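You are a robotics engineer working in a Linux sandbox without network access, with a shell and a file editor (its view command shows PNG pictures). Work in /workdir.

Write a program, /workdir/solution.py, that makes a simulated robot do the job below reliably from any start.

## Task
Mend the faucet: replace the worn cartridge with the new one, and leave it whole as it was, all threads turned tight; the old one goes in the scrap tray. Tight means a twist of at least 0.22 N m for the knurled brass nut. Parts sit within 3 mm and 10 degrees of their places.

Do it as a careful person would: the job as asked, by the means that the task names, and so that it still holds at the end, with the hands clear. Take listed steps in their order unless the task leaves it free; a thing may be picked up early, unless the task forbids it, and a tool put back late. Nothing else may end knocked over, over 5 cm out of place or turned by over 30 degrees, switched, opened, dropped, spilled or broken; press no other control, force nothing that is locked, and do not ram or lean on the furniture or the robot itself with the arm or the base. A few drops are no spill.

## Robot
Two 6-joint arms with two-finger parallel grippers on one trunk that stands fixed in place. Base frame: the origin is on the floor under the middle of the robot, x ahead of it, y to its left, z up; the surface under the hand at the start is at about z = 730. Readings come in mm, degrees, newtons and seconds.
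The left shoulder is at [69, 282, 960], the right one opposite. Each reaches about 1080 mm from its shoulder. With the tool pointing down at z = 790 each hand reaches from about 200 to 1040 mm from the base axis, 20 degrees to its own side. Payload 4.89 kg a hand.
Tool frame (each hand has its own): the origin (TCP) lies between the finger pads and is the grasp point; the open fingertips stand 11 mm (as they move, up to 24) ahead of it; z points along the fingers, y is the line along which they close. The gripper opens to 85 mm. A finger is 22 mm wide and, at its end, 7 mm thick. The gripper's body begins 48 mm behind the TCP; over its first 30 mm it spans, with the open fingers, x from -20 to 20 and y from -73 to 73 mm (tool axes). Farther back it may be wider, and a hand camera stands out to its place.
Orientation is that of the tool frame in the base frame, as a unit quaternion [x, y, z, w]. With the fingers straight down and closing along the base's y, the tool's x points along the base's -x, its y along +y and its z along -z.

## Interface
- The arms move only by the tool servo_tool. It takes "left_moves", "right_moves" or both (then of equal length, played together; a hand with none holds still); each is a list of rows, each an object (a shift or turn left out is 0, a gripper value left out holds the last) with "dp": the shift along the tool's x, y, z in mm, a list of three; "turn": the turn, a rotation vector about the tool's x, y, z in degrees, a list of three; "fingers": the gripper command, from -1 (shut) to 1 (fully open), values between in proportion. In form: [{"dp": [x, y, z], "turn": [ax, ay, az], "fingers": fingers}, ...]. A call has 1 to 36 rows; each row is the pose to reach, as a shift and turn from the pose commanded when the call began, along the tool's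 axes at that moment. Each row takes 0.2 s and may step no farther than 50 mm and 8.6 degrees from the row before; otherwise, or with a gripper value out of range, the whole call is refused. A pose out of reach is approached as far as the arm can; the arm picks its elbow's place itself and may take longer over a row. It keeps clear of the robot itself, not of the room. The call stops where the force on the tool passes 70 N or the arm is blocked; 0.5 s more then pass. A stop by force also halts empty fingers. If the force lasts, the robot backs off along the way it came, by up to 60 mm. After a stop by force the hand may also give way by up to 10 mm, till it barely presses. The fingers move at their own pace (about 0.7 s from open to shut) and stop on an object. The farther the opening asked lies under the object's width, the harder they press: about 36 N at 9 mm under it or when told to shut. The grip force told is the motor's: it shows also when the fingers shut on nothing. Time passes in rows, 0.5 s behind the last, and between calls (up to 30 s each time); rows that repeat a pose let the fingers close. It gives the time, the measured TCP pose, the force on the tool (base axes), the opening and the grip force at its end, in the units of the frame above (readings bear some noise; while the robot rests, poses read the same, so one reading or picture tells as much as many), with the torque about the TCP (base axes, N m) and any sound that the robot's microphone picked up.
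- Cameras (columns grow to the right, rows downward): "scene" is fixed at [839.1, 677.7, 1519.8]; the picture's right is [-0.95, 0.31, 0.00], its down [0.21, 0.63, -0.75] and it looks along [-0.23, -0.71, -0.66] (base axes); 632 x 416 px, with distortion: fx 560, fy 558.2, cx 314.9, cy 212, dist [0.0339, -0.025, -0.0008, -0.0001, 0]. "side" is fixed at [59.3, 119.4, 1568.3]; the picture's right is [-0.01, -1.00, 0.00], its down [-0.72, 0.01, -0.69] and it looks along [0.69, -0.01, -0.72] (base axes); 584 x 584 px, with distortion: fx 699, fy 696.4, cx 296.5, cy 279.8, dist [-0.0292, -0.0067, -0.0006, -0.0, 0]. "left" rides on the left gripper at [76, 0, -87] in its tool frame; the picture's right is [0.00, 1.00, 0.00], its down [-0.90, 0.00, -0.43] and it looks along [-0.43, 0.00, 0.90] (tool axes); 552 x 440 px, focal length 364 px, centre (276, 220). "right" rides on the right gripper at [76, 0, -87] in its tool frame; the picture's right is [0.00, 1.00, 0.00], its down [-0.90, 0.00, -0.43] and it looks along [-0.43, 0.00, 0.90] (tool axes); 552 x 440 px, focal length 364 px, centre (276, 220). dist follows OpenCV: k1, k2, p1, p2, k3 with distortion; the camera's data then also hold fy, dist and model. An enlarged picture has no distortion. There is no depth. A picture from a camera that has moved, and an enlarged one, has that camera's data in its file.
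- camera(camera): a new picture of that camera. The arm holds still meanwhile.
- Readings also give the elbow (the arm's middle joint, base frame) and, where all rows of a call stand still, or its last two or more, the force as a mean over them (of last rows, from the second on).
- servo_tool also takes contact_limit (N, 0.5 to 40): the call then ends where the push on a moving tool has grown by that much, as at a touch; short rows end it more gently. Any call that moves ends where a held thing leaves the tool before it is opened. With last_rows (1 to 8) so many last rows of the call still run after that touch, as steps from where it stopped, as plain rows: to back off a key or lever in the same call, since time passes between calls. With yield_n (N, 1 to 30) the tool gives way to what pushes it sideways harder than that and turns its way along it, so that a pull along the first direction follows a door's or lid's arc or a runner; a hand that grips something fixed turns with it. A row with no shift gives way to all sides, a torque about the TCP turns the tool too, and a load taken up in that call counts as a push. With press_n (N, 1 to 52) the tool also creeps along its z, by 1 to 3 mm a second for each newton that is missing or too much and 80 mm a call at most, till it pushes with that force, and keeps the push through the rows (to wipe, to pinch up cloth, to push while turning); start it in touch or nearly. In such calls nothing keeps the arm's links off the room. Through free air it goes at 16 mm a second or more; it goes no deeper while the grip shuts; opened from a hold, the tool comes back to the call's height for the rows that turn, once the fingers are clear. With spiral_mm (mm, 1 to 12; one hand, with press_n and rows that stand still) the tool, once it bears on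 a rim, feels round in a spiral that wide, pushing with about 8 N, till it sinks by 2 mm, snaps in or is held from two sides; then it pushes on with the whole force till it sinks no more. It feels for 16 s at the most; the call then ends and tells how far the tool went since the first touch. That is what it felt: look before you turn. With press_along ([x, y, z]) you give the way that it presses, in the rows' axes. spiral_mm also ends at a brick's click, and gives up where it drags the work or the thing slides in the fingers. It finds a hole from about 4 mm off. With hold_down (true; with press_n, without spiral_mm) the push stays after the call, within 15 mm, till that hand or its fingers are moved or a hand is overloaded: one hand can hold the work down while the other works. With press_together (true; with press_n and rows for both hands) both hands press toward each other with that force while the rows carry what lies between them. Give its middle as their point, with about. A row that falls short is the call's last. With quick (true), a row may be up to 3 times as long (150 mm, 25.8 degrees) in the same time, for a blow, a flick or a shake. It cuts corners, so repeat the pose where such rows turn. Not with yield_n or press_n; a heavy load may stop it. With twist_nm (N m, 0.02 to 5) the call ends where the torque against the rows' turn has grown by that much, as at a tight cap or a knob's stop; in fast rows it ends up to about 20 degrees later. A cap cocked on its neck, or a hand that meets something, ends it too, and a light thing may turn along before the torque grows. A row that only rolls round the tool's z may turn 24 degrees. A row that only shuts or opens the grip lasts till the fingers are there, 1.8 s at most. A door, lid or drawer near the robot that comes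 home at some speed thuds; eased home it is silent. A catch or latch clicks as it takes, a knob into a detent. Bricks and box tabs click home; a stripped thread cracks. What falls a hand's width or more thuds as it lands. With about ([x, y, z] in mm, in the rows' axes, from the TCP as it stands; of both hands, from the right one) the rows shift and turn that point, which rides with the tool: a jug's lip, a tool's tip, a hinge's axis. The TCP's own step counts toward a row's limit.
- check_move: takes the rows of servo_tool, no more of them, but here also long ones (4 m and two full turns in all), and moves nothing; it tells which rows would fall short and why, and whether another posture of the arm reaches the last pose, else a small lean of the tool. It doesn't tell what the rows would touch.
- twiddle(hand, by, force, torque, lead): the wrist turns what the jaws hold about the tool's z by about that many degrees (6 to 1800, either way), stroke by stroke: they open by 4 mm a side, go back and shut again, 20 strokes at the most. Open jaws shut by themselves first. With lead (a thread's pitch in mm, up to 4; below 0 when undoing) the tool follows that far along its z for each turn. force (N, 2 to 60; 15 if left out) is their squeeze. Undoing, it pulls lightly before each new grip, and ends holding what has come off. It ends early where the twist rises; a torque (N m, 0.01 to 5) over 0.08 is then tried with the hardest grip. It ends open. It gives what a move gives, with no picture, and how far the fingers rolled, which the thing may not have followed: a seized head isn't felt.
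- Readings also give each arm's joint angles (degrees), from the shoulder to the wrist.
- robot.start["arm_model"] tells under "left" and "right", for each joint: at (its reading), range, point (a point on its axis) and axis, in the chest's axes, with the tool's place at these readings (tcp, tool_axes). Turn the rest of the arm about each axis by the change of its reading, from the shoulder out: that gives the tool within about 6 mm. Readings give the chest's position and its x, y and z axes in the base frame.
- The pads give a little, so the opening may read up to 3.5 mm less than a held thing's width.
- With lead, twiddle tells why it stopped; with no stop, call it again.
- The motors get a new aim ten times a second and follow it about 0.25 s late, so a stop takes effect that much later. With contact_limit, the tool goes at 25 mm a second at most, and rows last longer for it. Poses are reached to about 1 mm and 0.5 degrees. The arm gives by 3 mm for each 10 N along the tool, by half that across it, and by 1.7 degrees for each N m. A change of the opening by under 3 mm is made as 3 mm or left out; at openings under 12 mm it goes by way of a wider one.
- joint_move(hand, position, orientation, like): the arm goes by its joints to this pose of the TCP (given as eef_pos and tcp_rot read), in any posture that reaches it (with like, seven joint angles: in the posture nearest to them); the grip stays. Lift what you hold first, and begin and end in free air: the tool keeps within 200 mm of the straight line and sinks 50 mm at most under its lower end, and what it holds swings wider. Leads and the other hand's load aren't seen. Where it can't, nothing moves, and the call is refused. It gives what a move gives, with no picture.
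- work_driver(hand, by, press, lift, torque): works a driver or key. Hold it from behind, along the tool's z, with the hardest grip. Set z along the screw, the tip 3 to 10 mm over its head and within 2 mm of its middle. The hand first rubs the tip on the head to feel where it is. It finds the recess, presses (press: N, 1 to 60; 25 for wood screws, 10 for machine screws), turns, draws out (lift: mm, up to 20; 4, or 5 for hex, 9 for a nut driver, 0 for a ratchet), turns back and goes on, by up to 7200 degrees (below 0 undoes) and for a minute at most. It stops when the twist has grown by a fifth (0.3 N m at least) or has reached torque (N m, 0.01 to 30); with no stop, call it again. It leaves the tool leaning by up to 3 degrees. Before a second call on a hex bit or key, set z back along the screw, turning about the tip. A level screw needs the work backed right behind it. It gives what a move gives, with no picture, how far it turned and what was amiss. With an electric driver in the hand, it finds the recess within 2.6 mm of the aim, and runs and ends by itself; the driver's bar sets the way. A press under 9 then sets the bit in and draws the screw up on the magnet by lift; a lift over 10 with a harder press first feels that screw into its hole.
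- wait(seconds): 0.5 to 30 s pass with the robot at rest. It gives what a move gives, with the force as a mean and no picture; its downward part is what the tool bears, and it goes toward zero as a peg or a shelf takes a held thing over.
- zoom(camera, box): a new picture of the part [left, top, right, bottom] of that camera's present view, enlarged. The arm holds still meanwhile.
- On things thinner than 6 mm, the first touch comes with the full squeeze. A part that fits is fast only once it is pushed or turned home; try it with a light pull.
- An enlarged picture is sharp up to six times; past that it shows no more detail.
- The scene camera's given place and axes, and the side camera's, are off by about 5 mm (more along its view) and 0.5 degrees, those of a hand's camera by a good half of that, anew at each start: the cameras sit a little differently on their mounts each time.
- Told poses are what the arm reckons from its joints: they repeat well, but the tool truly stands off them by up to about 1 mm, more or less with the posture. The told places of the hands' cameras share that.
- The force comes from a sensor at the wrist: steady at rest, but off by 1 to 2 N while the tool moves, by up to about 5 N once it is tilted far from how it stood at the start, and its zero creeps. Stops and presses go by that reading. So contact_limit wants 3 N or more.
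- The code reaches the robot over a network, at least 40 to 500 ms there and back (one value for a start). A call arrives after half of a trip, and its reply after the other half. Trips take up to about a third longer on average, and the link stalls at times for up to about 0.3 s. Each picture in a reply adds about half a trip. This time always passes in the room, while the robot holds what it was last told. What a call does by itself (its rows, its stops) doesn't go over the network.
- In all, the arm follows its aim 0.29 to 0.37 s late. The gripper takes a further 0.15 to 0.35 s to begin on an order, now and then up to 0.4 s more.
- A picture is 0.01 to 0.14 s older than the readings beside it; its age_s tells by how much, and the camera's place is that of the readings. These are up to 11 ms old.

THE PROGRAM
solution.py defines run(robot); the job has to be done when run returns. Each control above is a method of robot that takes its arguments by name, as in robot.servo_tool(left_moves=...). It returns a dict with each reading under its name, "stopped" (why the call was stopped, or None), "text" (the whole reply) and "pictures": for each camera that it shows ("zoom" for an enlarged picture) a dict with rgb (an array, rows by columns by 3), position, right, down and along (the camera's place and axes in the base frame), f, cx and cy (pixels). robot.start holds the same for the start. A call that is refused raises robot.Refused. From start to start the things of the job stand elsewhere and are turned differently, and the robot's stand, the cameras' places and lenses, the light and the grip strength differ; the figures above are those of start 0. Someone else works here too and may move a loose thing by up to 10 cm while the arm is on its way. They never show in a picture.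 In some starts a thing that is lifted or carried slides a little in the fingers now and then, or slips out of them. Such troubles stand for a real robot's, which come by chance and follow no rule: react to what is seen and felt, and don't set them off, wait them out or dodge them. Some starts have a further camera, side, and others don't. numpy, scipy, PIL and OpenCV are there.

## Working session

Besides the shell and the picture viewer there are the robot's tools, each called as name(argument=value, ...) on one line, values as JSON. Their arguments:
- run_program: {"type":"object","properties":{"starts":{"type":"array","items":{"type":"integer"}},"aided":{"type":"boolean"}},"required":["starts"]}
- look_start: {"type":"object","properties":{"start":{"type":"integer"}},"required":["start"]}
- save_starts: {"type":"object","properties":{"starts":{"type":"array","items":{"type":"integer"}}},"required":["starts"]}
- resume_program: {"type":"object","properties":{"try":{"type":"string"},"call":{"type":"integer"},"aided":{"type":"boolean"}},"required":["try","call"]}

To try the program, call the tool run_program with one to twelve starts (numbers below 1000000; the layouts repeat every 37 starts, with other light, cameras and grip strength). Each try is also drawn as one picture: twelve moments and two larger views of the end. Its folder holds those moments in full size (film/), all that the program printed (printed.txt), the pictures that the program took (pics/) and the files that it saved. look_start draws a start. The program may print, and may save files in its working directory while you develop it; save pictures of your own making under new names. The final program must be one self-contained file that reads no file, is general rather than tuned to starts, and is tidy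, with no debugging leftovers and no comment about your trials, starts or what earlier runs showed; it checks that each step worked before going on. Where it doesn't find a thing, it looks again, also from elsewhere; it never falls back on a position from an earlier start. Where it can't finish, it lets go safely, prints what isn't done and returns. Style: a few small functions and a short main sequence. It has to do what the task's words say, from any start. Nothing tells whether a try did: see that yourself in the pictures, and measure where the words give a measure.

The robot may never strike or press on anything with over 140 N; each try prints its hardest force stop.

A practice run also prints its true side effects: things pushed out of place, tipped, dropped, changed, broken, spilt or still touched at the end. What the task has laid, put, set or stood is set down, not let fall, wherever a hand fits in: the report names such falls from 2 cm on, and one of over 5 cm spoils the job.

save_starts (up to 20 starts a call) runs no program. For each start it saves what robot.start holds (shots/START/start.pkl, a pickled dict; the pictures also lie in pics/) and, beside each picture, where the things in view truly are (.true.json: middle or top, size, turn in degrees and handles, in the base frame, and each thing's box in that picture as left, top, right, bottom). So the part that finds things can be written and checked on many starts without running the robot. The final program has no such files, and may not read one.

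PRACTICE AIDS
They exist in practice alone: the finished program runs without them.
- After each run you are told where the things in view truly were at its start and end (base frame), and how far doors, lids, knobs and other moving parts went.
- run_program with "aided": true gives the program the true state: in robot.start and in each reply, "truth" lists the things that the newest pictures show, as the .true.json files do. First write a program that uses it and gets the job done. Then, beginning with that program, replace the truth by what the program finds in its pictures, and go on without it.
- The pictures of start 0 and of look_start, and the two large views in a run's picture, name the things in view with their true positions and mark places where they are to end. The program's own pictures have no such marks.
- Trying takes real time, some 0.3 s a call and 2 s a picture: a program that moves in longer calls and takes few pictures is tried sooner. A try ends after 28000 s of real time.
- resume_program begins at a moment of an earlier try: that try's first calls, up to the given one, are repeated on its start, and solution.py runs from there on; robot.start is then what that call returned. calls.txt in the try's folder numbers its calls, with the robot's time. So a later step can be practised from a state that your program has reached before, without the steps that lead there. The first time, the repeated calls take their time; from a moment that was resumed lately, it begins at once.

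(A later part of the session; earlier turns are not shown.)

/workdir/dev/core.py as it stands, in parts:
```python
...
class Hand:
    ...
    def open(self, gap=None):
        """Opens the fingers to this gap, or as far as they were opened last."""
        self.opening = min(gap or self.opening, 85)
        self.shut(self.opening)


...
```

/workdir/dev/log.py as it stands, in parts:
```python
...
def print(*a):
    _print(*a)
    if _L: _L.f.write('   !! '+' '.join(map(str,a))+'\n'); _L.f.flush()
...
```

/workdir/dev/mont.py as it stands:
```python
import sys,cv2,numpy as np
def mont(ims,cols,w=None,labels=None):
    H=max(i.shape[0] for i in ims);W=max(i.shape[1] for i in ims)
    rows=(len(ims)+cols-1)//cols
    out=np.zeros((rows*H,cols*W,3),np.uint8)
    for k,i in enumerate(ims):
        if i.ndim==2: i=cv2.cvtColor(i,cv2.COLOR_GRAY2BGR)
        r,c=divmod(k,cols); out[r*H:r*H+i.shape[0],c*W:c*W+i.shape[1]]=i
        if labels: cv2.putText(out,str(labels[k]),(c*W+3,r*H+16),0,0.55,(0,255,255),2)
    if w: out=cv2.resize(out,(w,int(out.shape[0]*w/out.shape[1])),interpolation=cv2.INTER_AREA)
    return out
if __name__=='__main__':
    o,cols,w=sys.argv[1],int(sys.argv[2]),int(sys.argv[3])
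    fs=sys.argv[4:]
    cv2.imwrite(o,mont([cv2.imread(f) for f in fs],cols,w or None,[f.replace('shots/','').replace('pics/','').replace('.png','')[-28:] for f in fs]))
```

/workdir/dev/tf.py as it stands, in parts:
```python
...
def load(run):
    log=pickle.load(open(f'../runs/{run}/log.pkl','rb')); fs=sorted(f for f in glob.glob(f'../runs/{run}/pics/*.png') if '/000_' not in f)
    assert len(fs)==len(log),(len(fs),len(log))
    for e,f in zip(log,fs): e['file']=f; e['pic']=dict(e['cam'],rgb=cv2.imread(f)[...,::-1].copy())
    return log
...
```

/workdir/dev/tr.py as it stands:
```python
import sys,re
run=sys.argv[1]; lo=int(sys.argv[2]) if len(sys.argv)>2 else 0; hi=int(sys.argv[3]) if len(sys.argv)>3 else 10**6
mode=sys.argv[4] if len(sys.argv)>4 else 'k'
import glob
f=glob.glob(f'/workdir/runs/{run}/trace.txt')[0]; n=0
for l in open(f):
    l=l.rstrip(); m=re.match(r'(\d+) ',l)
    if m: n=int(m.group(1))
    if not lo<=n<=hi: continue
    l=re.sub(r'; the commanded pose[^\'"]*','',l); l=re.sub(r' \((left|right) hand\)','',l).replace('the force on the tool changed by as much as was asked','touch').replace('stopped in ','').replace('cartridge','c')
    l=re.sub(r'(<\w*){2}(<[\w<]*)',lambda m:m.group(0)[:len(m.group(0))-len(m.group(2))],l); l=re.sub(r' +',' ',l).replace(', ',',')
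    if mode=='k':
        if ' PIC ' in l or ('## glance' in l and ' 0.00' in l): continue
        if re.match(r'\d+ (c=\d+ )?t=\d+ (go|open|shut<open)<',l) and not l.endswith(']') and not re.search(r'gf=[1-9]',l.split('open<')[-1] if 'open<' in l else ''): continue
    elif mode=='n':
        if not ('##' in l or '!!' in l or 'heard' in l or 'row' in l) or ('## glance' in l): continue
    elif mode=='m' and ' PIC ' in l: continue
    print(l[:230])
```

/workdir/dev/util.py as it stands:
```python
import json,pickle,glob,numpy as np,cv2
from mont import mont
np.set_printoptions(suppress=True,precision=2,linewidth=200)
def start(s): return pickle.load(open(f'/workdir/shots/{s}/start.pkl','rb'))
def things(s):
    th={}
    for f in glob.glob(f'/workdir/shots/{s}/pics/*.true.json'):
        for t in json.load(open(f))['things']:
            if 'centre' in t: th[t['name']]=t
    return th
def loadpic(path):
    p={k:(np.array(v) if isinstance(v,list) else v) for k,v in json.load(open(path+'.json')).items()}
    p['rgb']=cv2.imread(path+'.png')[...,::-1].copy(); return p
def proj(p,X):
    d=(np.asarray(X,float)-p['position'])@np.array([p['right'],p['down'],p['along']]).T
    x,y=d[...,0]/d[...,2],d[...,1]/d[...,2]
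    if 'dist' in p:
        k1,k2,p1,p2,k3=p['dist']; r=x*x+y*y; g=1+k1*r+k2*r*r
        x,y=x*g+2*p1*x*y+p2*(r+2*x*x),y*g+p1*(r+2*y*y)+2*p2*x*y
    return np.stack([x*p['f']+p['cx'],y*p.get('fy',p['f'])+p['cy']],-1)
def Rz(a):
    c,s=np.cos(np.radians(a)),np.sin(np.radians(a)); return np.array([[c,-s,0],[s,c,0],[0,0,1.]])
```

run_program(starts=[3,4,5,9,20,21,22,23,25,26,27,28], aided=true)

```text
start 3: the program ran to its end; ended at 473 s after 226 calls; force stops 0; side effects: none; picture: runs/018_start3/film.png
truly, at the start (base frame, mm): new cartridge middle [800.0, 106.0, 765.0], turned -148.0 degrees; knurled brass nut middle [615.0, 35.0, 831.0], turned -135.0 degrees; faucet handle middle [642.0, 8.0, 874.0], turned -135.0 degrees; scrap tray top [575.0, -126.0, 734.0], turned -104.0 degrees; blue breaker middle [739.0, 343.0, 764.0], turned -133.0 degrees; white breaker middle [779.0, 383.0, 764.0], turned -136.0 degrees; faucet leaflet middle [850.0, -191.0, 987.0], turned -135.0 degrees; blue breaker middle [817.0, 265.0, 764.0], turned -135.0 degrees; red breaker middle [820.0, 424.0, 764.0], turned -137.0 degrees; red breaker middle [857.0, 305.0, 764.0], turned -135.0 degrees; white breaker middle [898.0, 346.0, 764.0], turned -133.0 degrees; red breaker middle [894.0, 187.0, 764.0], turned -137.0 degrees; blue breaker middle [930.0, 223.0, 764.0], turned -134.0 degrees; wide green breaker middle [972.0, 265.0, 764.0], turned -136.0 degrees; long brass ground bar middle [926.0, 488.0, 742.0], turned -135.0 degrees; scrap tray middle [575.0, -126.0, 745.0], turned -104.0 degrees
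truly, at the end (base frame, mm): new cartridge middle [614.0, 37.0, 841.0], turned -135.0 degrees; knurled brass nut middle [615.0, 35.0, 831.0], turned 16.0 degrees; faucet handle middle [642.0, 9.0, 874.0], turned -135.0 degrees; worn cartridge middle [576.0, -125.0, 769.0], turned -150.0 degrees; scrap tray top [575.0, -126.0, 734.0], turned -104.0 degrees
A mishap: a move was stopped: stopped in row 5 (left hand): the held thing left the tool; the commanded pose is now the measured one.
The faucet is mended.

start 4: the program ran to its end; ended at 583 s after 263 calls; force stops 0; side effects: none; picture: runs/018_start4/film.png
truly, at the start (base frame, mm): new cartridge middle [973.0, 12.0, 765.0], turned -85.0 degrees; knurled brass nut middle [810.0, 40.0, 831.0], turned -180.0 degrees; faucet handle middle [810.0, 2.0, 874.0], turned -180.0 degrees; scrap tray top [651.0, 43.0, 734.0], turned -161.0 degrees; faucet leaflet middle [810.0, -284.0, 987.0], turned -180.0 degrees; scrap tray middle [651.0, 43.0, 745.0], turned -161.0 degrees; battery charger middle [730.0, -530.0, 826.0], turned 90.0 degrees; spare battery catch middle [890.0, -480.0, 830.0], slid to -0.0 (shut 0.0, open 4.0)
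truly, at the end (base frame, mm): new cartridge middle [810.0, 41.0, 841.0], turned 180.0 degrees; knurled brass nut middle [810.0, 40.0, 831.0], turned 19.0 degrees; faucet handle middle [810.0, 2.0, 874.0], turned -180.0 degrees; worn cartridge middle [651.0, 44.0, 769.0], turned 179.0 degrees; scrap tray top [651.0, 43.0, 734.0], turned -161.0 degrees
truly, parts that move: spare battery catch slides from 0 (shut) to 4 (open) mm: -0 at the start, -0 to -0 on the way, -0 at the end
A mishap: a move was stopped: stopped in row 12 (left hand): the held thing left the tool; the commanded pose is now the measured one.
A mishap: a move was stopped: stopped in row 12 (left hand): the held thing left the tool; the commanded pose is now the measured one.
The faucet is mended.

start 5: the program ran to its end; ended at 535 s after 218 calls; force stops 0; side effects: none; picture: runs/018_start5/film.png
truly, at the start (base frame, mm): new cartridge middle [903.0, -85.0, 765.0], turned -168.0 degrees; knurled brass nut middle [760.0, -10.0, 831.0], turned -180.0 degrees; faucet handle middle [760.0, -48.0, 874.0], turned -180.0 degrees; scrap tray top [897.0, 40.0, 734.0], turned -6.0 degrees; faucet leaflet middle [755.0, -334.0, 987.0], turned 179.0 degrees
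truly, at the end (base frame, mm): new cartridge middle [828.0, 171.0, 746.0], turned -166.0 degrees; knurled brass nut middle [689.0, 116.0, 744.0], turned -14.0 degrees; faucet handle middle [635.0, -8.0, 758.0], turned -180.0 degrees; worn cartridge middle [896.0, 39.0, 769.0], turned 122.0 degrees; scrap tray top [897.0, 40.0, 734.0], turned -6.0 degrees; scrap tray middle [897.0, 40.0, 745.0], turned -6.0 degrees; blue breaker middle [1065.0, 120.0, 764.0], turned -178.0 degrees; blue breaker middle [1065.0, 10.0, 764.0], turned -180.0 degrees; white breaker middle [1122.0, 120.0, 764.0], turned 179.0 degrees; red breaker middle [1065.0, -100.0, 764.0], turned 178.0 degrees; red breaker middle [1122.0, 10.0, 764.0], turned -180.0 degrees; faucet leaflet middle [755.0, -334.0, 987.0], turned 179.0 degrees
A mishap: a move was stopped: stopped in row 4 (right hand): the held thing left the tool; the commanded pose is now the measured one.
A mishap: the new cartridge cannot be gripped where it lies.
A mishap: the new cartridge cannot be gripped where it lies.
A mishap: the new cartridge cannot be gripped where it lies.
A mishap: the new cartridge cannot be gripped where it lies.
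A mishap: the new cartridge cannot be gripped where it lies.
Stopped: the work on the new cartridge failed again and again. Not done: put the new cartridge in, screw the nut tight, press the handle on.

start 9: the program ran to its end; ended at 546 s after 257 calls; force stops 0; side effects: none; picture: runs/018_start9/film.png
truly, at the start (base frame, mm): new cartridge middle [907.0, 117.0, 765.0], turned -132.0 degrees; knurled brass nut middle [757.0, -35.0, 831.0], turned -135.0 degrees; faucet handle middle [783.0, -62.0, 874.0], turned -135.0 degrees; scrap tray top [689.0, -210.0, 734.0], turned -135.0 degrees; scrap tray middle [689.0, -210.0, 745.0], turned -135.0 degrees; blue breaker middle [880.0, 272.0, 764.0], turned -133.0 degrees
truly, at the end (base frame, mm): new cartridge middle [756.0, -34.0, 841.0], turned -135.0 degrees; knurled brass nut middle [757.0, -35.0, 831.0], turned 13.0 degrees; faucet handle middle [783.0, -62.0, 874.0], turned -135.0 degrees; worn cartridge middle [688.0, -210.0, 769.0], turned -31.0 degrees; scrap tray top [689.0, -210.0, 734.0], turned -135.0 degrees
The faucet is mended.

start 20: the program ran to its end; ended at 673 s after 169 calls; force stops 0; side effects: none; picture: runs/018_start20/film.png
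truly, at the start (base frame, mm): new cartridge middle [497.0, -451.0, 765.0], turned 75.0 degrees; knurled brass nut middle [610.0, -510.0, 831.0], turned -180.0 degrees; faucet handle middle [610.0, -548.0, 874.0], turned -180.0 degrees; scrap tray top [481.0, -566.0, 734.0], turned -174.0 degrees; faucet leaflet middle [610.0, -833.0, 987.0], turned -180.0 degrees; scrap tray middle [481.0, -566.0, 745.0], turned -174.0 degrees
truly, at the end (base frame, mm): new cartridge middle [497.0, -451.0, 765.0], turned 75.0 degrees; knurled brass nut middle [610.0, -510.0, 831.0], turned -180.0 degrees; faucet handle middle [847.0, -349.0, 748.0], turned -109.0 degrees; worn cartridge middle [610.0, -508.0, 841.0], turned -180.0 degrees; scrap tray top [481.0, -566.0, 734.0], turned -174.0 degrees; faucet leaflet middle [610.0, -833.0, 987.0], turned -180.0 degrees; scrap tray middle [481.0, -566.0, 745.0], turned -174.0 degrees; red breaker middle [915.0, -600.0, 764.0], turned 178.0 degrees; blue breaker middle [915.0, -490.0, 764.0], turned -180.0 degrees; blue breaker middle [965.0, -600.0, 764.0], turned -179.0 degrees; blue breaker middle [915.0, -380.0, 764.0], turned -178.0 degrees; red breaker middle [972.0, -490.0, 764.0], turned -180.0 degrees
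A mishap: a move was stopped: stopped in row 5 (right hand): the held thing left the tool; the commanded pose is now the measured one.
A mishap: the handle is not where it was.
A mishap: the handle is not where it was.
A mishap: the handle is not where it was.
A mishap: the handle is not where it was.
A mishap: the handle is not where it was.
Stopped: the work on the handle failed again and again. Not done: take the handle off, unscrew the nut, put the worn cartridge in the tray, put the new cartridge in, screw the nut tight, press the handle on.

start 21: the program ran to its end; ended at 614 s after 251 calls; force stops 0; side effects: none; picture: runs/018_start21/film.png
truly, at the start (base frame, mm): new cartridge middle [945.0, 79.0, 765.0], turned 71.0 degrees; knurled brass nut middle [810.0, 40.0, 831.0], turned -180.0 degrees; faucet handle middle [810.0, 2.0, 874.0], turned -180.0 degrees; scrap tray top [644.0, 66.0, 734.0], turned 174.0 degrees; faucet leaflet middle [810.0, -284.0, 987.0], turned -180.0 degrees; scrap tray middle [644.0, 66.0, 745.0], turned 174.0 degrees
truly, at the end (base frame, mm): new cartridge middle [810.0, 41.0, 841.0], turned 178.0 degrees; knurled brass nut middle [810.0, 40.0, 831.0], turned 20.0 degrees; faucet handle middle [810.0, 2.0, 874.0], turned 180.0 degrees; worn cartridge middle [643.0, 66.0, 769.0], turned 180.0 degrees; scrap tray top [644.0, 66.0, 734.0], turned 174.0 degrees
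truly, parts that move: spare battery catch slides from 0 (shut) to 4 (open) mm: -0 at the start, -0 to -0 on the way, -0 at the end
A mishap: the new cartridge is not where it was.
The faucet is mended.

start 22: the program ran to its end; ended at 457 s after 215 calls; force stops 0; side effects: none; picture: runs/018_start22/film.png
truly, at the start (base frame, mm): new cartridge middle [840.0, 64.0, 765.0], turned -61.0 degrees; knurled brass nut middle [757.0, 35.0, 831.0], turned -135.0 degrees; faucet handle middle [783.0, 8.0, 874.0], turned -135.0 degrees; scrap tray top [600.0, -9.0, 734.0], turned -156.0 degrees; scrap tray middle [600.0, -9.0, 745.0], turned -156.0 degrees
truly, at the end (base frame, mm): new cartridge middle [755.0, 37.0, 841.0], turned -135.0 degrees; knurled brass nut middle [757.0, 35.0, 831.0], turned 35.0 degrees; faucet handle middle [783.0, 8.0, 874.0], turned -135.0 degrees; worn cartridge middle [596.0, -10.0, 769.0], turned -150.0 degrees; scrap tray top [600.0, -9.0, 734.0], turned -156.0 degrees
The faucet is mended.

start 23: the program ran to its end; ended at 529 s after 261 calls; force stops 0; side effects: none; picture: runs/018_start23/film.png
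truly, at the start (base frame, mm): new cartridge middle [895.0, -69.0, 765.0], turned -173.0 degrees; knurled brass nut middle [757.0, -35.0, 831.0], turned -135.0 degrees; faucet handle middle [783.0, -62.0, 874.0], turned -135.0 degrees; scrap tray top [739.0, -201.0, 734.0], turned -104.0 degrees; blue breaker middle [880.0, 272.0, 764.0], turned -133.0 degrees; white breaker middle [921.0, 313.0, 764.0], turned -136.0 degrees
truly, at the end (base frame, mm): new cartridge middle [755.0, -34.0, 841.0], turned -139.0 degrees; knurled brass nut middle [757.0, -35.0, 831.0], turned -21.0 degrees; faucet handle middle [783.0, -62.0, 874.0], turned -135.0 degrees; worn cartridge middle [739.0, -202.0, 769.0], turned -150.0 degrees; scrap tray top [739.0, -201.0, 734.0], turned -104.0 degrees
A mishap: the new cartridge is not where it was.
The faucet is mended.

start 25: the program ran to its end; ended at 564 s after 247 calls; force stops 0; side effects: none; picture: runs/018_start25/film.png
truly, at the start (base frame, mm): new cartridge middle [766.0, 145.0, 765.0], turned 125.0 degrees; knurled brass nut middle [660.0, -10.0, 831.0], turned -180.0 degrees; faucet handle middle [660.0, -48.0, 874.0], turned -180.0 degrees; scrap tray top [822.0, -35.0, 734.0], turned 86.0 degrees; faucet leaflet middle [660.0, -334.0, 987.0], turned -180.0 degrees
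truly, at the end (base frame, mm): new cartridge middle [660.0, -8.0, 841.0], turned 180.0 degrees; knurled brass nut middle [660.0, -10.0, 831.0], turned -24.0 degrees; faucet handle middle [660.0, -48.0, 874.0], turned -180.0 degrees; worn cartridge middle [787.0, -31.0, 758.0], turned -92.0 degrees; scrap tray top [822.0, -35.0, 734.0], turned 86.0 degrees; faucet leaflet middle [660.0, -334.0, 987.0], turned -180.0 degrees
truly, parts that move: spare battery catch slides from 0 (shut) to 4 (open) mm: -0 at the start, -0 to -0 on the way, -0 at the end
A mishap: a move was stopped: stopped in row 4 (left hand): the held thing left the tool; the commanded pose is now the measured one.
The faucet is mended.

start 26: the program ran to its end; ended at 590 s after 234 calls; force stops 0; side effects: none; picture: runs/018_start26/film.png
truly, at the start (base frame, mm): new cartridge middle [820.0, 41.0, 765.0], turned -91.0 degrees; knurled brass nut middle [615.0, 35.0, 831.0], turned -135.0 degrees; faucet handle middle [642.0, 8.0, 874.0], turned -135.0 degrees; scrap tray top [455.0, -47.0, 734.0], turned -131.0 degrees; blue breaker middle [739.0, 343.0, 764.0], turned -133.0 degrees; white breaker middle [779.0, 383.0, 764.0], turned -136.0 degrees; faucet leaflet middle [851.0, -186.0, 987.0], turned -134.0 degrees; blue breaker middle [817.0, 265.0, 764.0], turned -135.0 degrees; red breaker middle [820.0, 424.0, 764.0], turned -137.0 degrees; red breaker middle [857.0, 305.0, 764.0], turned -135.0 degrees; scrap tray middle [455.0, -47.0, 745.0], turned -131.0 degrees; white breaker middle [898.0, 346.0, 764.0], turned -133.0 degrees; red breaker middle [894.0, 187.0, 764.0], turned -137.0 degrees; blue breaker middle [930.0, 223.0, 764.0], turned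 -134.0 degrees
truly, at the end (base frame, mm): new cartridge middle [614.0, 37.0, 841.0], turned -135.0 degrees; knurled brass nut middle [615.0, 35.0, 831.0], turned 14.0 degrees; faucet handle middle [654.0, 104.0, 758.0], turned -154.0 degrees; worn cartridge middle [455.0, -47.0, 769.0], turned -150.0 degrees; scrap tray top [455.0, -47.0, 734.0], turned -131.0 degrees; blue breaker middle [817.0, 265.0, 764.0], turned -135.0 degrees; blue breaker middle [739.0, 343.0, 764.0], turned -133.0 degrees; red breaker middle [894.0, 187.0, 764.0], turned -137.0 degrees; scrap tray middle [455.0, -47.0, 745.0], turned -131.0 degrees; faucet leaflet middle [851.0, -186.0, 987.0], turned -134.0 degrees; red breaker middle [857.0, 305.0, 764.0], turned -135.0 degrees; blue breaker middle [930.0, 223.0, 764.0], turned -134.0 degrees; white breaker middle [779.0, 383.0, 764.0], turned -136.0 degrees; white breaker middle [898.0, 346.0, 764.0], turned -133.0 degrees; wide green breaker middle [972.0, 265.0, 764.0], turned -136.0 degrees; red breaker middle [820.0, 424.0, 764.0], turned -137.0 degrees
truly, parts that move: spare battery catch slides from 0 (shut) to 4 (open) mm: -0 at the start, -0 to -0 on the way, -0 at the end
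A mishap: the handle is not where it was.
A mishap: the handle cannot be gripped where it lies.
A mishap: the handle cannot be gripped where it lies.
A mishap: the handle cannot be gripped where it lies.
A mishap: the handle cannot be gripped where it lies.
A mishap: the handle cannot be gripped where it lies.
Stopped: the work on the handle failed again and again. Not done: press the handle on.

start 27: the program ran to its end; ended at 442 s after 221 calls; force stops 0; side effects: none; picture: runs/018_start27/film.png
truly, at the start (base frame, mm): new cartridge middle [845.0, 165.0, 765.0], turned 93.0 degrees; knurled brass nut middle [660.0, 90.0, 831.0], turned -180.0 degrees; faucet handle middle [660.0, 52.0, 874.0], turned -180.0 degrees; scrap tray top [487.0, 140.0, 734.0], turned 178.0 degrees; faucet leaflet middle [660.0, -234.0, 987.0], turned -180.0 degrees; scrap tray middle [487.0, 140.0, 745.0], turned 178.0 degrees
truly, at the end (base frame, mm): new cartridge middle [660.0, 91.0, 841.0], turned 179.0 degrees; knurled brass nut middle [660.0, 90.0, 831.0], turned -8.0 degrees; faucet handle middle [660.0, 52.0, 874.0], turned 180.0 degrees; worn cartridge middle [487.0, 140.0, 769.0], turned 180.0 degrees; scrap tray top [487.0, 140.0, 734.0], turned 178.0 degrees; faucet leaflet middle [660.0, -234.0, 987.0], turned -180.0 degrees; battery charger middle [580.0, -480.0, 826.0], turned 90.0 degrees
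The faucet is mended.

start 28: the program ran to its end; ended at 587 s after 265 calls; force stops 0; side effects: none; picture: runs/018_start28/film.png
truly, at the start (base frame, mm): new cartridge middle [834.0, 210.0, 765.0], turned 78.0 degrees; knurled brass nut middle [686.0, 35.0, 831.0], turned -135.0 degrees; faucet handle middle [713.0, 8.0, 874.0], turned -135.0 degrees; scrap tray top [650.0, -141.0, 734.0], turned -116.0 degrees; faucet leaflet middle [915.0, -193.0, 987.0], turned -135.0 degrees; scrap tray middle [650.0, -141.0, 745.0], turned -116.0 degrees; blue breaker middle [810.0, 343.0, 764.0], turned -133.0 degrees
truly, at the end (base frame, mm): new cartridge middle [685.0, 36.0, 841.0], turned -135.0 degrees; knurled brass nut middle [686.0, 35.0, 831.0], turned 9.0 degrees; faucet handle middle [713.0, 9.0, 874.0], turned -134.0 degrees; worn cartridge middle [649.0, -142.0, 769.0], turned -150.0 degrees; scrap tray top [650.0, -141.0, 734.0], turned -116.0 degrees
A mishap: the nut is not in the fingers.
The faucet is mended.
```

```bash
cd /workdir; python3 dev/drops.py '018*' '017*' 2>&1 | cut -c1-260; for s in 5 26; do echo == $s; python3 dev/tr.py 018_start$s 0 1000 n | grep -v 'seat\|pull\|measure' | tail -22 | head -14; done
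```

```text
== 017_start0
43 sab carry at (33, -104) z182: [handle true (12, -143) z18 t90] f0.47/t169 f0.44/t76 f0.56/t94 g48.00 c0.58 f0.80/t88 g48.00 ->  a move was stopped: SABOTAGE: the held thin
145 sab carry at (-16, -9) z184: [nut true (-6, -3) z128 t41] f0.93/t41 g54.00 c0.87 c0.88 g9.00 c0.92 c0.92 ->  a move was stopped: SABOTAGE: the held thin
198 sab carry at (0, 0) z196: [new true (54, -2) z54 t0] f0.20/t85 f0.88/t0 g9.00 c0.92 c0.89 g54.00 c0.95 ->  a move was stopped: stopped in row 5 (left 
243 REAL carry at (-124, 75) z178: [nut true (-129, 94) z14 t0] f0.97/t1 g54.00 c0.94 ->  a move was stopped: SABOTAGE: the held thin
260 sab carry at (-8, 5) z184: [nut true (-193, 106) z14 t180] f0.06/t10 f0.97/t180 ->  the nut cannot be gripped where it lies.
== 017_start1
46 sab carry at (144, 33) z183: [handle true (680, 366) z-712 t172] f0.43/t82 f0.56/t140 g48.00 c0.05 ->  the handle is not where it was.
== 017_start10
43 sab carry at (37, -115) z182: [handle true (-62, -210) z18 t90] f0.11/t90 f0.50/t101 f0.44/t177 f0.80/t90 ->  the handle cannot be gripped where it lies.
== 017_start11
88 sab carry at (112, 0) z184: [nut true (3, 1) z111 t16] f0.07/t92 f0.93/t16 g54.00 c0.89 c0.93 g9.00 c0.88 ->  a move was stopped: SABOTAGE: the held thin
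155 sab carry at (0, 0) z197: [new true (1, 19) z118 t64] f0.79/t64 g35.00 c0.82 c0.92 g9.00 c0.92 c0.90 ->  a move was stopped: SABOTAGE: the held thin
213 sab carry at (13, 0) z185: [nut true (107, -8) z27 t90] f0.06/t93 f0.82/t90 g28.00 c0.85 f0.80/t90 g54.00 c0.85 ->  a move was stopped: SABOTAGE: the held thin
345 sab carry at (28, -30) z182: [handle true (32, -202) z18 t172] f0.54/t175 g48.00 c0.57 ->  the handle is not in the fingers.
== 017_start12
111 sab carry at (46, 147) z196: [worn true (57, 184) z22 t90] f0.86/t90 ->  the worn cartridge cannot be gripped where 
== 017_start2
195 sab carry at (0, 0) z182: [handle true (-110, -295) z22 t137] f0.45/t170 f0.40/t161 f0.17/t91 f0.00 ->  the handle is nowhere to be seen.
== 017_start7
46 sab carry at (89, -16) z182: [handle true (76, -185) z18 t90] f0.13/t170 f0.43/t139 f0.43/t158 f0.48/t166 f0.46/t154 f0.40/t97 f0.41/t116 ->  the handle is nowhere to be seen.
== 017_start8
43 sab carry at (27, -100) z182: [handle true (-1, -239) z18 t172] f0.81/t171 g48.00 c0.83 f0.82/t0 c0.76 g9.00 c0.89 ->  a move was stopped: SABOTAGE: the held thin
127 sab carry at (59, 139) z196: [worn true (22, 152) z23 t90] f0.82/t90 g69.00 c0.82 ->  the worn cartridge slipped out.
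== 018_start20
43 REAL carry at (38, -125) z182: [handle true (159, -240) z18 t90] f0.33/t84 f0.51/t103 g48.00 c0.15 ->  the handle is not where it was.
== 018_start21
== 018_start22
== 018_start23
== 018_start25
105 REAL set_down at (-145, 83) z110: [worn true (-121, 140) z16 t90] f0.50/t91 g35.00 c0.52 f0.86/t74 c0.54 g9.00 c0.91 ->    !! The faucet is mended.
== 018_start26
== 018_start27
== 018_start28
== 018_start3
190 REAL carry at (37, -135) z176: [handle true (1, -121) z28 t0] f0.88/t1 g48.00 c0.87 c0.88 ->    !! The faucet is mended.
== 018_start4
119 REAL lift at (-26, -159) z62: [new true (-31, -173) z35 t0] f0.93/t0 g35.00 c0.90 c0.92 g9.00 c0.92 c0.91 ->  a move was stopped: stopped in row 12 (left
169 REAL lift at (-144, 82) z54: [nut true (-143, 82) z14 t0] f0.97/t1 g54.00 c0.94 c0.89 g48.00 c0.88 c0.85 ->    !! The faucet is mended.
== 018_start5
162 REAL carry at (104, 0) z197: [new true (183, -67) z16 t90] f0.14/t96 f0.17/t77 f0.90/t90 ->  the new cartridge cannot be gripped where i
== 018_start9
== 5
 ## confirm scrap tray 0.75 p=[895.8 37.4 730. ] yaw=-96.8 tilt=0.0 TRUE [897.0,40.0,745.0] -96 t0
 ## grip new c 35.00 p=[899.4 -84. 761.7] yaw=131.1 tilt=25.0 TRUE [903.0,-85.0,765.0] 102 t0
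 ## confirm new c 0.93 p=[902.3 -87.4 730. ] yaw=101.4 tilt=0.0 TRUE [903.0,-85.0,765.0] 102 t0
150 c=48 t=338 feel<set_down<move_aside r p=[756.0,97.3,762.4] F=[-0.5,0.4,-0.6] Tz=0.02 gap=34.4 gf=49.6 q7=59.9 ["row 16: touch's line,as far along as "]
 ## confirm new c 0.93 p=[759.9 93.4 730. ] yaw=119.8 tilt=0.0 TRUE [760.0,96.0,765.0] 120 t0
 ## grip new c 9.00 p=[759.9 93.4 805. ] yaw=-150.2 tilt=0.0 TRUE [760.0,96.0,765.0] 120 t0
 ## confirm new c 0.91 p=[760.7 92.7 730. ] yaw=120.4 tilt=0.0 TRUE [760.0,96.0,765.0] 120 t0
162 c=48 t=363 go<carry<lift r p=[760.9,92.7,926.7] F=[-0.9,-0.4,0.0] Tz=-0.01 gap=0.0 gf=38.0 q7=-3.3 ['row 4: the held thing left the tool']
 !! A mishap: a move was stopped: row 4: the held thing left the tool
 ## find new c 0.14 p=[828.3 154.8 756. ] yaw=102.9 tilt=96.3 TRUE [828.0,171.0,746.0] 104 t90
 ## find new c 0.17 p=[758.3 20.3 831.6] yaw=-37.7 tilt=77.3 TRUE [828.0,171.0,746.0] 104 t90
 ## find new c 0.90 p=[834.1 135.2 746.6] yaw=12.7 tilt=90.2 TRUE [828.0,171.0,746.0] 104 t90
 !! A mishap: the new c cannot be gripped where it lies.
 ## find new c 0.91 p=[834. 135.2 746. ] yaw=13.1 tilt=89.9 TRUE [828.0,171.0,746.0] 104 t90
== 26
 ## lowered new c -0.06 p=[615.8 35.3 805.9] yaw=134.8 tilt=0.2 TRUE [614.0,37.0,841.0] 135 t0
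 ## confirm new c 0.88 p=[615.1 36. 806.8] yaw=134.5 tilt=0.0 TRUE [614.0,37.0,841.0] 135 t0
 ## grip nut 54.00 p=[526.9 123.8 754. ] yaw=165.3 tilt=0.0 TRUE [527.0,124.0,744.0] -76 t0
 ## confirm nut 0.92 p=[527.2 124.2 730. ] yaw=-59.9 tilt=0.0 TRUE [527.0,124.0,744.0] -76 t0
150 c=44 t=312 feel<put_on_faucet<screw_on l p=[615.6,34.9,846.0] F=[-0.2,-0.7,-1.4] Tz=0.01 gap=54.0 gf=23.7 q7=8.4 ["row 22: touch's line,as far along as t"]
 ## lowered nut -0.12 p=[615.9 35.4 821.9] yaw=-59.8 tilt=0.2 TRUE [615.0,35.0,836.0] -76 t0
177 c=44 t=373 roll<screw_on l p=[615.8,34.8,840.7] F=[0.3,0.5,1.6] Tz=0.01 gap=52.0 gf=14.7 q7=0.4 ['row 15: the torque grew by the amount asked']
 ## confirm nut 0.90 p=[615.3 35.7 817.5] yaw=135.0 tilt=0.0 TRUE [615.0,35.0,831.0] -76 t0
 ## grip handle 48.00 p=[685.5 155.9 752. ] yaw=119.9 tilt=0.0 TRUE [704.0,123.0,758.0] 120 t0
 ## confirm handle 0.05 p=[685.5 155.2 730. ] yaw=120.2 tilt=0.0 TRUE [654.0,104.0,758.0] 116 t0
 !! A mishap: the handle is not where it was.
 ## find handle 0.87 p=[637.6 138.3 730.3] yaw=116.1 tilt=0.2 TRUE [654.0,104.0,758.0] 116 t0
 !! A mishap: the handle cannot be gripped where it lies.
 ## find handle 0.90 p=[637.8 138.3 730.2] yaw=116.4 tilt=0.5 TRUE [654.0,104.0,758.0] 116 t0
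```

View /workdir/runs/018_start20/film.png

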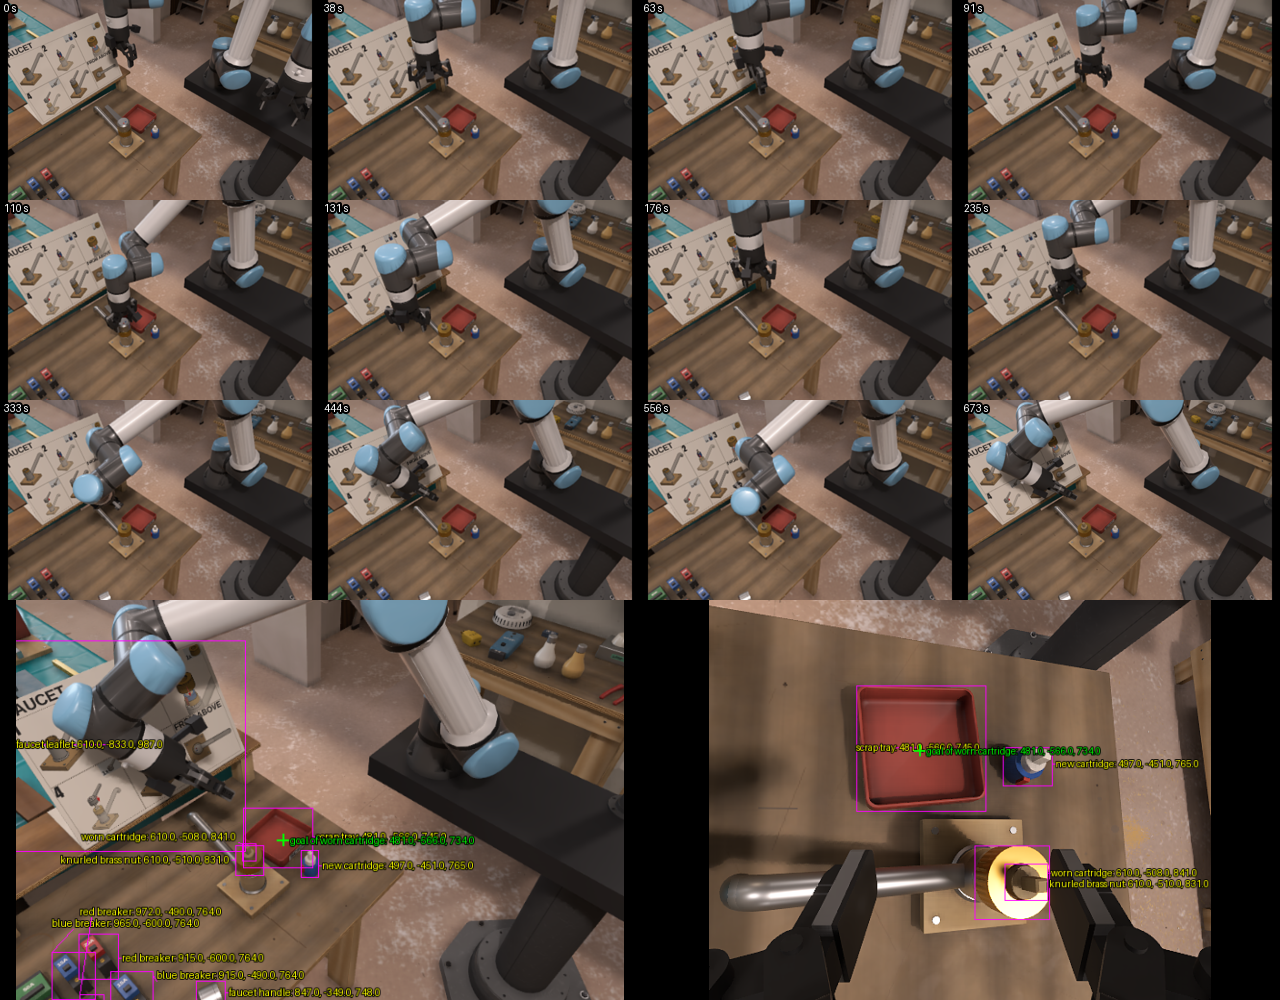

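```bash
cd /workdir; python3 dev/tr.py 018_start25 84 140 k | cut -c1-170 | head -50; echo; python3 dev/tr.py 018_start28 0 1000 n | grep -B4 -A3 '!! A' | cut -c1-170
```

```text
 ## measure nut 0.94 p=[536.4 -7.4 888.7] yaw=-59.2 tilt=1.0 d=[-1.15 -1.27 0.99] r=[ 0.08 -0.88 -0.36] TRUE [536.0,-8.0,904.0] -118 t0
86 c=46 t=225 feel<set_down<park l p=[535.8,-11.2,754.4] F=[-0.1,0.1,-1.6] Tz=0.02 gap=54.0 gf=34.2 q7=149.6 ["row 15: touch's line,as far along as t"]
88 c=46 t=230 draw_back<let_go<set_down l p=[534.0,-8.7,967.7] F=[-0.1,0.0,-0.4] Tz=-0.01 gap=70.5 gf=0.1 q7=149.4
 ## confirm nut 0.93 p=[536. -9.8 730. ] yaw=-57.8 tilt=0.0 TRUE [535.0,-10.0,744.0] -119 t0
 ## grip worn c 9.00 p=[660.8 -9.5 881. ] yaw=180.0 tilt=0.0 TRUE [660.0,-8.0,841.0] 90 t0
 ## confirm worn c 0.88 p=[660.3 -9.7 806. ] yaw=90.0 tilt=0.0 TRUE [660.0,-8.0,841.0] 90 t0
95 c=47 t=246 take<move_aside<fetch l p=[660.8,-8.9,883.4] F=[-0.1,0.2,0.6] Tz=0.03 gap=25.5 gf=0.2 q7=24.9
99 c=47 t=251 shut<take<move_aside l p=[660.5,-10.5,881.3] F=[-0.2,-0.2,0.3] Tz=0.01 gap=8.7 gf=33.4 q7=25.2
 ## glance nut 0.80 p=[536.7 -8.9 729.3] yaw=99.3 tilt=0.0 TRUE [535.0,-10.0,744.0] -119 t0
 ## measure worn c 0.90 p=[ 578.2 -153.3 852.5] yaw=90.6 tilt=0.3 d=[ 0.08 0.53 -0.58] r=[-0.2 -0.51 -0.55] TRUE [577.0,-152.0,887.0] 90 t0
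105 c=48 t=261 go<set_down<move_aside l p=[578.0,-154.9,839.8] F=[0.3,0.3,0.6] Tz=0.03 gap=0.0 gf=24.5 q7=37.3 ['row 4: the held thing left the tool']
 !! A mishap: a move was stopped: row 4: the held thing left the tool
107 c=48 t=265 draw_back<let_go<free_hand l p=[579.4,-154.5,968.5] F=[0.5,0.0,-0.2] Tz=0.01 gap=24.9 gf=0.1 q7=37.2
 ## find worn c 0.50 p=[ 520.5 -130.1 747.3] yaw=82.4 tilt=91.2 TRUE [521.0,-130.0,746.0] 168 t90
 ## grip worn c 35.00 p=[ 539.4 -134. 760.9] yaw=167.3 tilt=2.0 TRUE [521.0,-130.0,746.0] 168 t90
 ## confirm worn c 0.52 p=[ 518.8 -130.9 747.3] yaw=83.9 tilt=91.2 TRUE [521.0,-130.0,746.0] 168 t90
117 c=64 t=303 take<fetch<scrap l p=[538.1,-134.7,764.5] F=[0.2,0.1,0.5] Tz=0.01 gap=50.7 gf=0.1 q7=26.6
120 c=64 t=308 shut<take<fetch l p=[537.7,-134.2,760.6] F=[-0.2,0.5,1.8] Tz=0.01 gap=35.1 gf=33.7 q7=26.8
 ## glance scrap tray 0.75 p=[822.8 -34.1 729.4] yaw=-93.7 tilt=0.0 TRUE [822.0,-35.0,745.0] -4 t0
 ## glance new c 0.49 p=[757. 132.3 725.8] yaw=54.8 tilt=0.0 TRUE [766.0,145.0,765.0] 35 t0
 ## glance scrap tray 0.71 p=[820.4 -33.9 729.2] yaw=86.2 tilt=0.0 TRUE [822.0,-35.0,745.0] -4 t0
 ## measure worn c 0.63 p=[789.5 -33.2 869.3] yaw=102.0 tilt=94.1 d=[-2.3 0.16 0.82] r=[-0.31 4. 2.68] TRUE [790.0,-33.0,868.0] -178 t91
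129 c=66 t=325 feel<set_down<scrap l p=[804.9,-34.6,783.1] F=[0.1,-0.3,0.7] Tz=-0.01 gap=34.8 gf=33.9 q7=25.4 ["row 9: touch's line,as far along as th"]
131 c=66 t=329 draw_back<let_go<set_down l p=[791.9,-34.5,968.2] F=[0.2,-0.3,0.0] Tz=-0.02 gap=51.3 gf=0.0 q7=25.8
 ## find worn c 0.86 p=[821.6 -28.7 749.9] yaw=-91.9 tilt=74.5 TRUE [787.0,-31.0,758.0] 178 t74
 ## confirm scrap tray 0.54 p=[822.6 -33.4 730. ] yaw=-94.0 tilt=0.0 TRUE [822.0,-35.0,745.0] -4 t0
 ## grip new c 9.00 p=[765.6 144.3 805. ] yaw=124.3 tilt=0.0 TRUE [766.0,145.0,765.0] 35 t0

 ## confirm new c 0.92 p=[686.2 32.6 805.9] yaw=135.2 tilt=0.0 TRUE [685.0,36.0,841.0] 135 t0
 ## seat new c 1.00 p=[686.2 32.6 805.9] yaw=135.2 tilt=0.0 d=[-0.76 0.37 -0.08] r=[0. 0. 0.5] TRUE [685.0,36.0,841.0] 135 t0
 ## grip nut 54.00 p=[598.5 121.6 754. ] yaw=165.9 tilt=0.0 TRUE [598.0,124.0,744.0] -76 t0
 ## confirm nut 0.93 p=[598.3 122.2 730. ] yaw=-58.3 tilt=0.0 TRUE [598.0,124.0,744.0] -76 t0
 !! A mishap: the nut is not in the fingers.
 ## find nut 0.39 p=[635.6 158.7 802.1] yaw=60.8 tilt=146.1 TRUE [655.0,159.0,744.0] -75 t0
 ## find nut 0.07 p=[686.7 32.8 864. ] yaw=-102.3 tilt=164.1 TRUE [655.0,159.0,744.0] -75 t0
 ## find nut 0.97 p=[655. 157. 729.8] yaw=-145.3 tilt=0.8 TRUE [655.0,159.0,744.0] -75 t0
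```

```bash
cd /workdir; cat dev/tq.py; cat dev/tf.py; cat dev/t9.py | head -50
```

```text
# planner coverage for tumbled parts
from tp import *
seed=int(sys.argv[1]); rng=np.random.default_rng(seed); names=sys.argv[3:] or ['new','nut','handle']; tally={}
for it in range(int(sys.argv[2])):
    s=int(rng.integers(36)); b=setup(s); nm=names[it%len(names)]; part=getattr(b,nm)
    for p in (b.handle,b.nut): dry(b,p,partial(free_spots,b,p,[0]))
    b.worn.pose=b.tray.pose@shift(z=4)
    if nm in('nut','handle'): b.new.pose=b.faucet@shift(z=76)
    if nm=='handle': b.nut.pose=b.faucet@shift(z=87)
    k=int(rng.choice(part.tilts[1:])); R_=part.rests(k); rest=min(R_,key=lambda p:part.middle(p)[2]+rng.uniform(0,.5)) if nm=='handle' else part.laid(k)
    while True:
        xy=rng.uniform((-180,-220),(180,220)); z=PLATE if abs(xy).max()<50 else 0
        part.pose=b.faucet@shift(*xy,z)@turn(z=rng.uniform(0,360))@rest@turn(z=rng.uniform(60,300) if nm=='new' else 0)
        if clearance((part.solids,part.pose),b.things(part))>-0.3: break
    c=clearance((part.solids,part.pose),b.things(part)); sp=b.hand.posture(above(shift(*part.middle())@DOWN))[0]
    t0=time.time(); out=dry(b,part,goals_for(b,part)); ok=out[-1] not in('NONE','LOOP'); tally.setdefault((nm,k),[]).append(ok)
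    if not ok or time.time()-t0>20: print(s,nm,k,xy.round(),f'c={c:.0f} sp={sp:.0f}',*out,f'{time.time()-t0:.0f}s',flush=True)
print({k:f'{sum(v)}/{len(v)}' for k,v in tally.items()})
# faucet measurement, replayed on saved pictures with disturbed first guesses
import sys,time,pickle,glob
from util import *
from core import *
CAM=np.eye(4); CAM[:3]=np.array([[0,1,0],[-0.9028,0,-0.43],[-0.43,0,0.9028],[76,0,-87]]).T
def load(run):
    log=pickle.load(open(f'../runs/{run}/log.pkl','rb')); fs=sorted(f for f in glob.glob(f'../runs/{run}/pics/*.png') if '/000_' not in f)
    assert len(fs)==len(log),(len(fs),len(log))
    for e,f in zip(log,fs): e['file']=f; e['pic']=dict(e['cam'],rgb=cv2.imread(f)[...,::-1].copy())
    return log
def mk(e,gap=85):
    v=View(e['pic']); v.screens=[(gripper(gap)[:4],v.pose@inv(CAM))]; return v
if __name__=='__main__':
  rng=np.random.default_rng(0)
  for run in sys.argv[1:]:
    L=[e for e in load(run) if 'measure_faucet' in e['stack']]
    n=[t for t in L[0]['truth'] if t['name'].startswith('knur')][0]; F=shift(*n['centre'][:2],730)@turn(z=n['yaw']-90); out=[]
    for k in range(4):
        G=shift(*rng.uniform(-15,15,2))@F@turn(z=rng.uniform(-10,10)); whole=mk(L[1]); vs=[mk(e) for e in L if e is not L[1]]; t0=time.time()
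        singles=[best((likeness(FAUCET,p,[v]),p) for p in [refine(FAUCET,p,[v],(8,8,3,0,0,6,0))[0] for _,p in search(FAUCET,[G@turn(z=y) for y in range(-14,15,2)],v,28)[:3]]) for v in vs]
        tops=np.array([apply(p,(0,0,130)) for _,p in singles]); mid=np.r_[tops.mean(axis=0)[:2],860]
        M0=shift(*np.mean([(mid-t)@v.pose[:3,:3] for t,v in zip(tops,vs)],axis=0))
        for v in vs: v.pose=v.pose@M0
        P=at_height(shift(*mid),730)@turn(z=bearing(sum(p[:,0] for _,p in singles))); e1=inv(F)@P
        P,M=refine(FAUCET,P,vs,(10,10,0,0,0,10,0),mount_play=(4,4,4,.4,.4,.4)); M=M0@M; e=inv(F)@P
        if k==0: out.append(np.array([s for s,_ in singles]))
        out.append(f"[{apart(e1,np.eye(4)):.0f} {bearing(e1[:,0]):.0f}] {likeness(FAUCET,P,vs):.2f} {e[0,3]:.1f},{e[1,3]:.1f},{bearing(e[:,0]):.1f}")
    print(run,*out,M[:3,3].round(1),rotvec(M).round(1),f'{time.time()-t0:.0f}s',flush=True)
# replay of close looks at tumbled parts
from rp import *
from mont import mont
np.set_printoptions(suppress=True,precision=1,linewidth=200)
CASES=[('015_start3','nut',(225,227)),('015_start3','nut',(202,205)),('015_start14','nut',(257,260)),('015_start5','nut',(109,113)),('015_start5','worn',(147,150)),('016_start9','handle',(268,271))]
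def allcases():
    for run in sorted(glob.glob('../runs/01[56]*')):
        r=Run(run[8:]); seen=set()
        for nm,ns,sc in r.pairs():
            if len(ns)!=2 or nm=='tray': continue
            t=r.by[ns[1]]['T'][NM[nm]]; key=(nm,*t['centre'])
            vs=[r.view(n,nm) for n in ns]; px=[v.project(np.array(t['centre'],float)) for v in vs]
            if t['tilt']>3 and key not in seen and all((abs(p-(276,220))<(170,140)).all() for p in px): seen.add(key); yield r,nm,ns,vs,t,sc
if __name__=='__main__':
  ims=[]; rng=np.random.default_rng(0)
  for r,nm,ns,vs,t,sc in allcases():
    part=getattr(r.b,nm); place=np.array(t['centre'])+np.r_[rng.uniform(-15,15,2),0]; away=apart(shift(*place),r.F)
    levels=[part.seat+8] if place[2]>800 else [0,PLATE] if away<110 else [0]; t0=time.time()
    s,p=part.seek([np.r_[place[:2],730+l] for l in levels],vs)
    print(r.name,nm,ns,f'old {sc} new {s:.2f}',*((part.middle(p)-t['centre'],round(tilt(p))) if p is not None else ()),'true',t['tilt'],t['centre'][2],f'{time.time()-t0:.0f}s',flush=True)
    ims.append(r.draw(ns[0],vs[0],[(part.solids,p)] if p is not None else []))
  cv2.imwrite('m1.png',mont(ims,5,1700))
```

```bash
cd /workdir; cat dev/rp.py dev/tp.py dev/mont.py; python3 - <<'E'
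import glob,pickle
for run in sorted(glob.glob('runs/01[3-8]*')):
    try: L=pickle.load(open(run+'/log.pkl','rb'))
    except: continue
    P=[t['centre'][:2] for e in L for t in (e['truth'] or []) if t['name']=='scrap tray' and 'centre' in t]
    if P and max(abs(p[0]-P[0][0])+abs(p[1]-P[0][1]) for p in P)>6: print(run,P[0],P[-1])
E
```

```text
# replay helpers: pictures of a run as Views, with the mount and faucet that the run measured
import re,glob,pickle,time
from util import *
from core import *
from tf import load,CAM
NM={'handle':'faucet handle','nut':'knurled brass nut','worn':'worn cartridge','new':'new cartridge','tray':'scrap tray'}
class R: pass
class Run:
    def __init__(s,run):
        s.name=run; s.log=load(run); s.lines=open(f'../runs/{run}/trace.txt').read().split('\n')
        m=[l for l in s.lines if '## faucet faucet' in l][-1]; g=lambda k:np.array(re.search(k+r'=\[(.*?)\]',m).group(1).split(),float)
        s.F=shift(*g(' p'))@turn(z=float(re.search(r'yaw=(\S+)',m).group(1))); s.M=shift(*g(' d'))@turn(*g(' r'))
        s.by={e['n']:e for e in s.log}; T={}
        for e in s.log:
            T={**T,**{t['name']:t for t in e['truth'] or [] if 'centre' in t}}; e['T']=T
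        r=R(); r.start=start(0); s.b=Bench(r); s.b.faucet=s.F
    def view(s,n,nm=None):
        e=s.by[n]; side=e['kw']['camera']; v=View(e['pic'],s.M); tool=v.pose@inv(s.M)@inv(CAM)
        v.screens=[(KEEP_OUT,s.F),(BODY,s.F),(gripper(round(e['told'][side+'_finger_gap']))[:4],tool)]
        for k in ('worn','new','nut','handle','tray'):
            t=e['T'].get(NM[k]); p=getattr(s.b,k)
            if k!=nm and t and t['tilt']<3:
                Rz_=turn(z=t['yaw']-90); d=dots(p.solids,np.eye(4)); c=(d.max(0)+d.min(0))/2
                v.screens.append((p.solids,shift(*t['centre'])@Rz_@shift(*-c)))
        return v
    def draw(s,n,v,items=()):
        im=s.by[n]['pic']['rgb'][...,::-1].copy()
        for solids,pose in items:
            for u in v.edges(solids,pose,1500)[1]: cv2.circle(im,(int(round(u[0])),int(round(u[1]))),0,(0,255,0),-1)
        cv2.putText(im,f'{s.name} {n}',(5,20),0,.6,(255,255,255),2); return im
    def pairs(s):
        # (part, picture numbers, first guess) of each close look
        out=[]; guess=None; ns=[]
        for l in s.lines:
            g=re.search(r'## (sighted|find) (\w+)\D*([-\d.]+)(?: p=\[(.*?)\])?',l)
            if g and g.group(1)=='sighted': ns=[]; guess=g.group(4)
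            elif g and ns: out.append(({'scrap':'tray'}.get(g.group(2),g.group(2)),ns,float(g.group(3))))
            elif ' PIC ' in l: ns=ns+[int(l.split()[0])]
        return out
import sys,time
from util import start,things
from core import *
np.set_printoptions(suppress=True,precision=0,linewidth=200)
class R: pass
def setup(s):
    r=R(); r.start=start(s); T=things(s); b=Bench(r)
    P=lambda n:shift(*T[n].get('centre',T[n].get('top'))[:2],730)@turn(z=T[n]['yaw']-90)
    b.faucet=P('knurled brass nut'); b.new.pose=P('new cartridge'); b.tray.pose=P('scrap tray') if 'scrap tray' in T else b.faucet@shift(50,-137)
    def spare(hand):
        places = [(b.faucet, 0)] + [(part.pose, 90) for part in (b.new, b.tray) if part.pose is not None]
        return min(hand.posture(above(shift(*pose[:3, 3]) @ DOWN))[0] + by_leaning for pose, by_leaning in places)
    idle,b.hand=sorted(b.hands.values(),key=spare)
    for part in (b.worn,b.nut,b.handle): part.pose = b.faucet @ shift(z=part.seat)
    return b
def dry(b,part,goals):
    out=[]
    for _ in range(5):
        targets=[goals]+[partial(free_spots,b,part,[a]) for a in tilts(part)]
        grip,target=next((c for c in ((choose(b,part,t),t) for t in targets) if c[0]),(None,None))
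        if not grip: return out+['NONE']
        l0=lean(part.pose@grip.pose); part.pose=next(target(grip)); l=inv(b.faucet)@part.pose; out.append(f"{grip.width}/{l0:.0f}/{lean(part.pose@grip.pose):.0f}>{l[0,3]:.0f},{l[1,3]:.0f},t{tilt(l):.0f}")
        if target is goals: return out
        if 10<tilt(part.pose)<40: part.pose=upright(part.pose)
    return out+['LOOP']
def goals_for(b,part):
    seat=b.faucet@shift(z=part.seat)
    if part is b.worn: return lambda g:(p for a in (0,90) for p in headings(b,part,g,apply(b.tray.pose,(0,0,4)),rest_for(part,g,a)))
    if part is b.nut: return lambda g:headings(b,part,g,seat[:3,3]+(0,0,5),np.eye(4))
    return lambda g:iter([seat]*way_is_free(b,part,seat,g))
if __name__=='__main__':
  for s in map(int,sys.argv[1:]):
    b=setup(s); t0=time.time(); out=[s,b.hand.side[0]]
    for part in (b.handle,b.nut): out+=dry(b,part,partial(free_spots,b,part,[0]))
    for part in (b.worn,b.new,b.nut,b.handle): out+=['|']+[x.split('>')[0] for x in dry(b,part,goals_for(b,part))]
    print(*out,f'{time.time()-t0:.1f}s',flush=True)
import sys,cv2,numpy as np
def mont(ims,cols,w=None,labels=None):
    H=max(i.shape[0] for i in ims);W=max(i.shape[1] for i in ims)
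    rows=(len(ims)+cols-1)//cols
    out=np.zeros((rows*H,cols*W,3),np.uint8)
    for k,i in enumerate(ims):
        if i.ndim==2: i=cv2.cvtColor(i,cv2.COLOR_GRAY2BGR)
        r,c=divmod(k,cols); out[r*H:r*H+i.shape[0],c*W:c*W+i.shape[1]]=i
        if labels: cv2.putText(out,str(labels[k]),(c*W+3,r*H+16),0,0.55,(0,255,255),2)
    if w: out=cv2.resize(out,(w,int(out.shape[0]*w/out.shape[1])),interpolation=cv2.INTER_AREA)
    return out
if __name__=='__main__':
    o,cols,w=sys.argv[1],int(sys.argv[2]),int(sys.argv[3])
    fs=sys.argv[4:]
    cv2.imwrite(o,mont([cv2.imread(f) for f in fs],cols,w or None,[f.replace('shots/','').replace('pics/','').replace('.png','')[-28:] for f in fs]))
runs/013_start4 [651.0, 43.0] [645.0, 42.0]
runs/017_start8 [474.0, -20.0] [476.0, -32.0]
```

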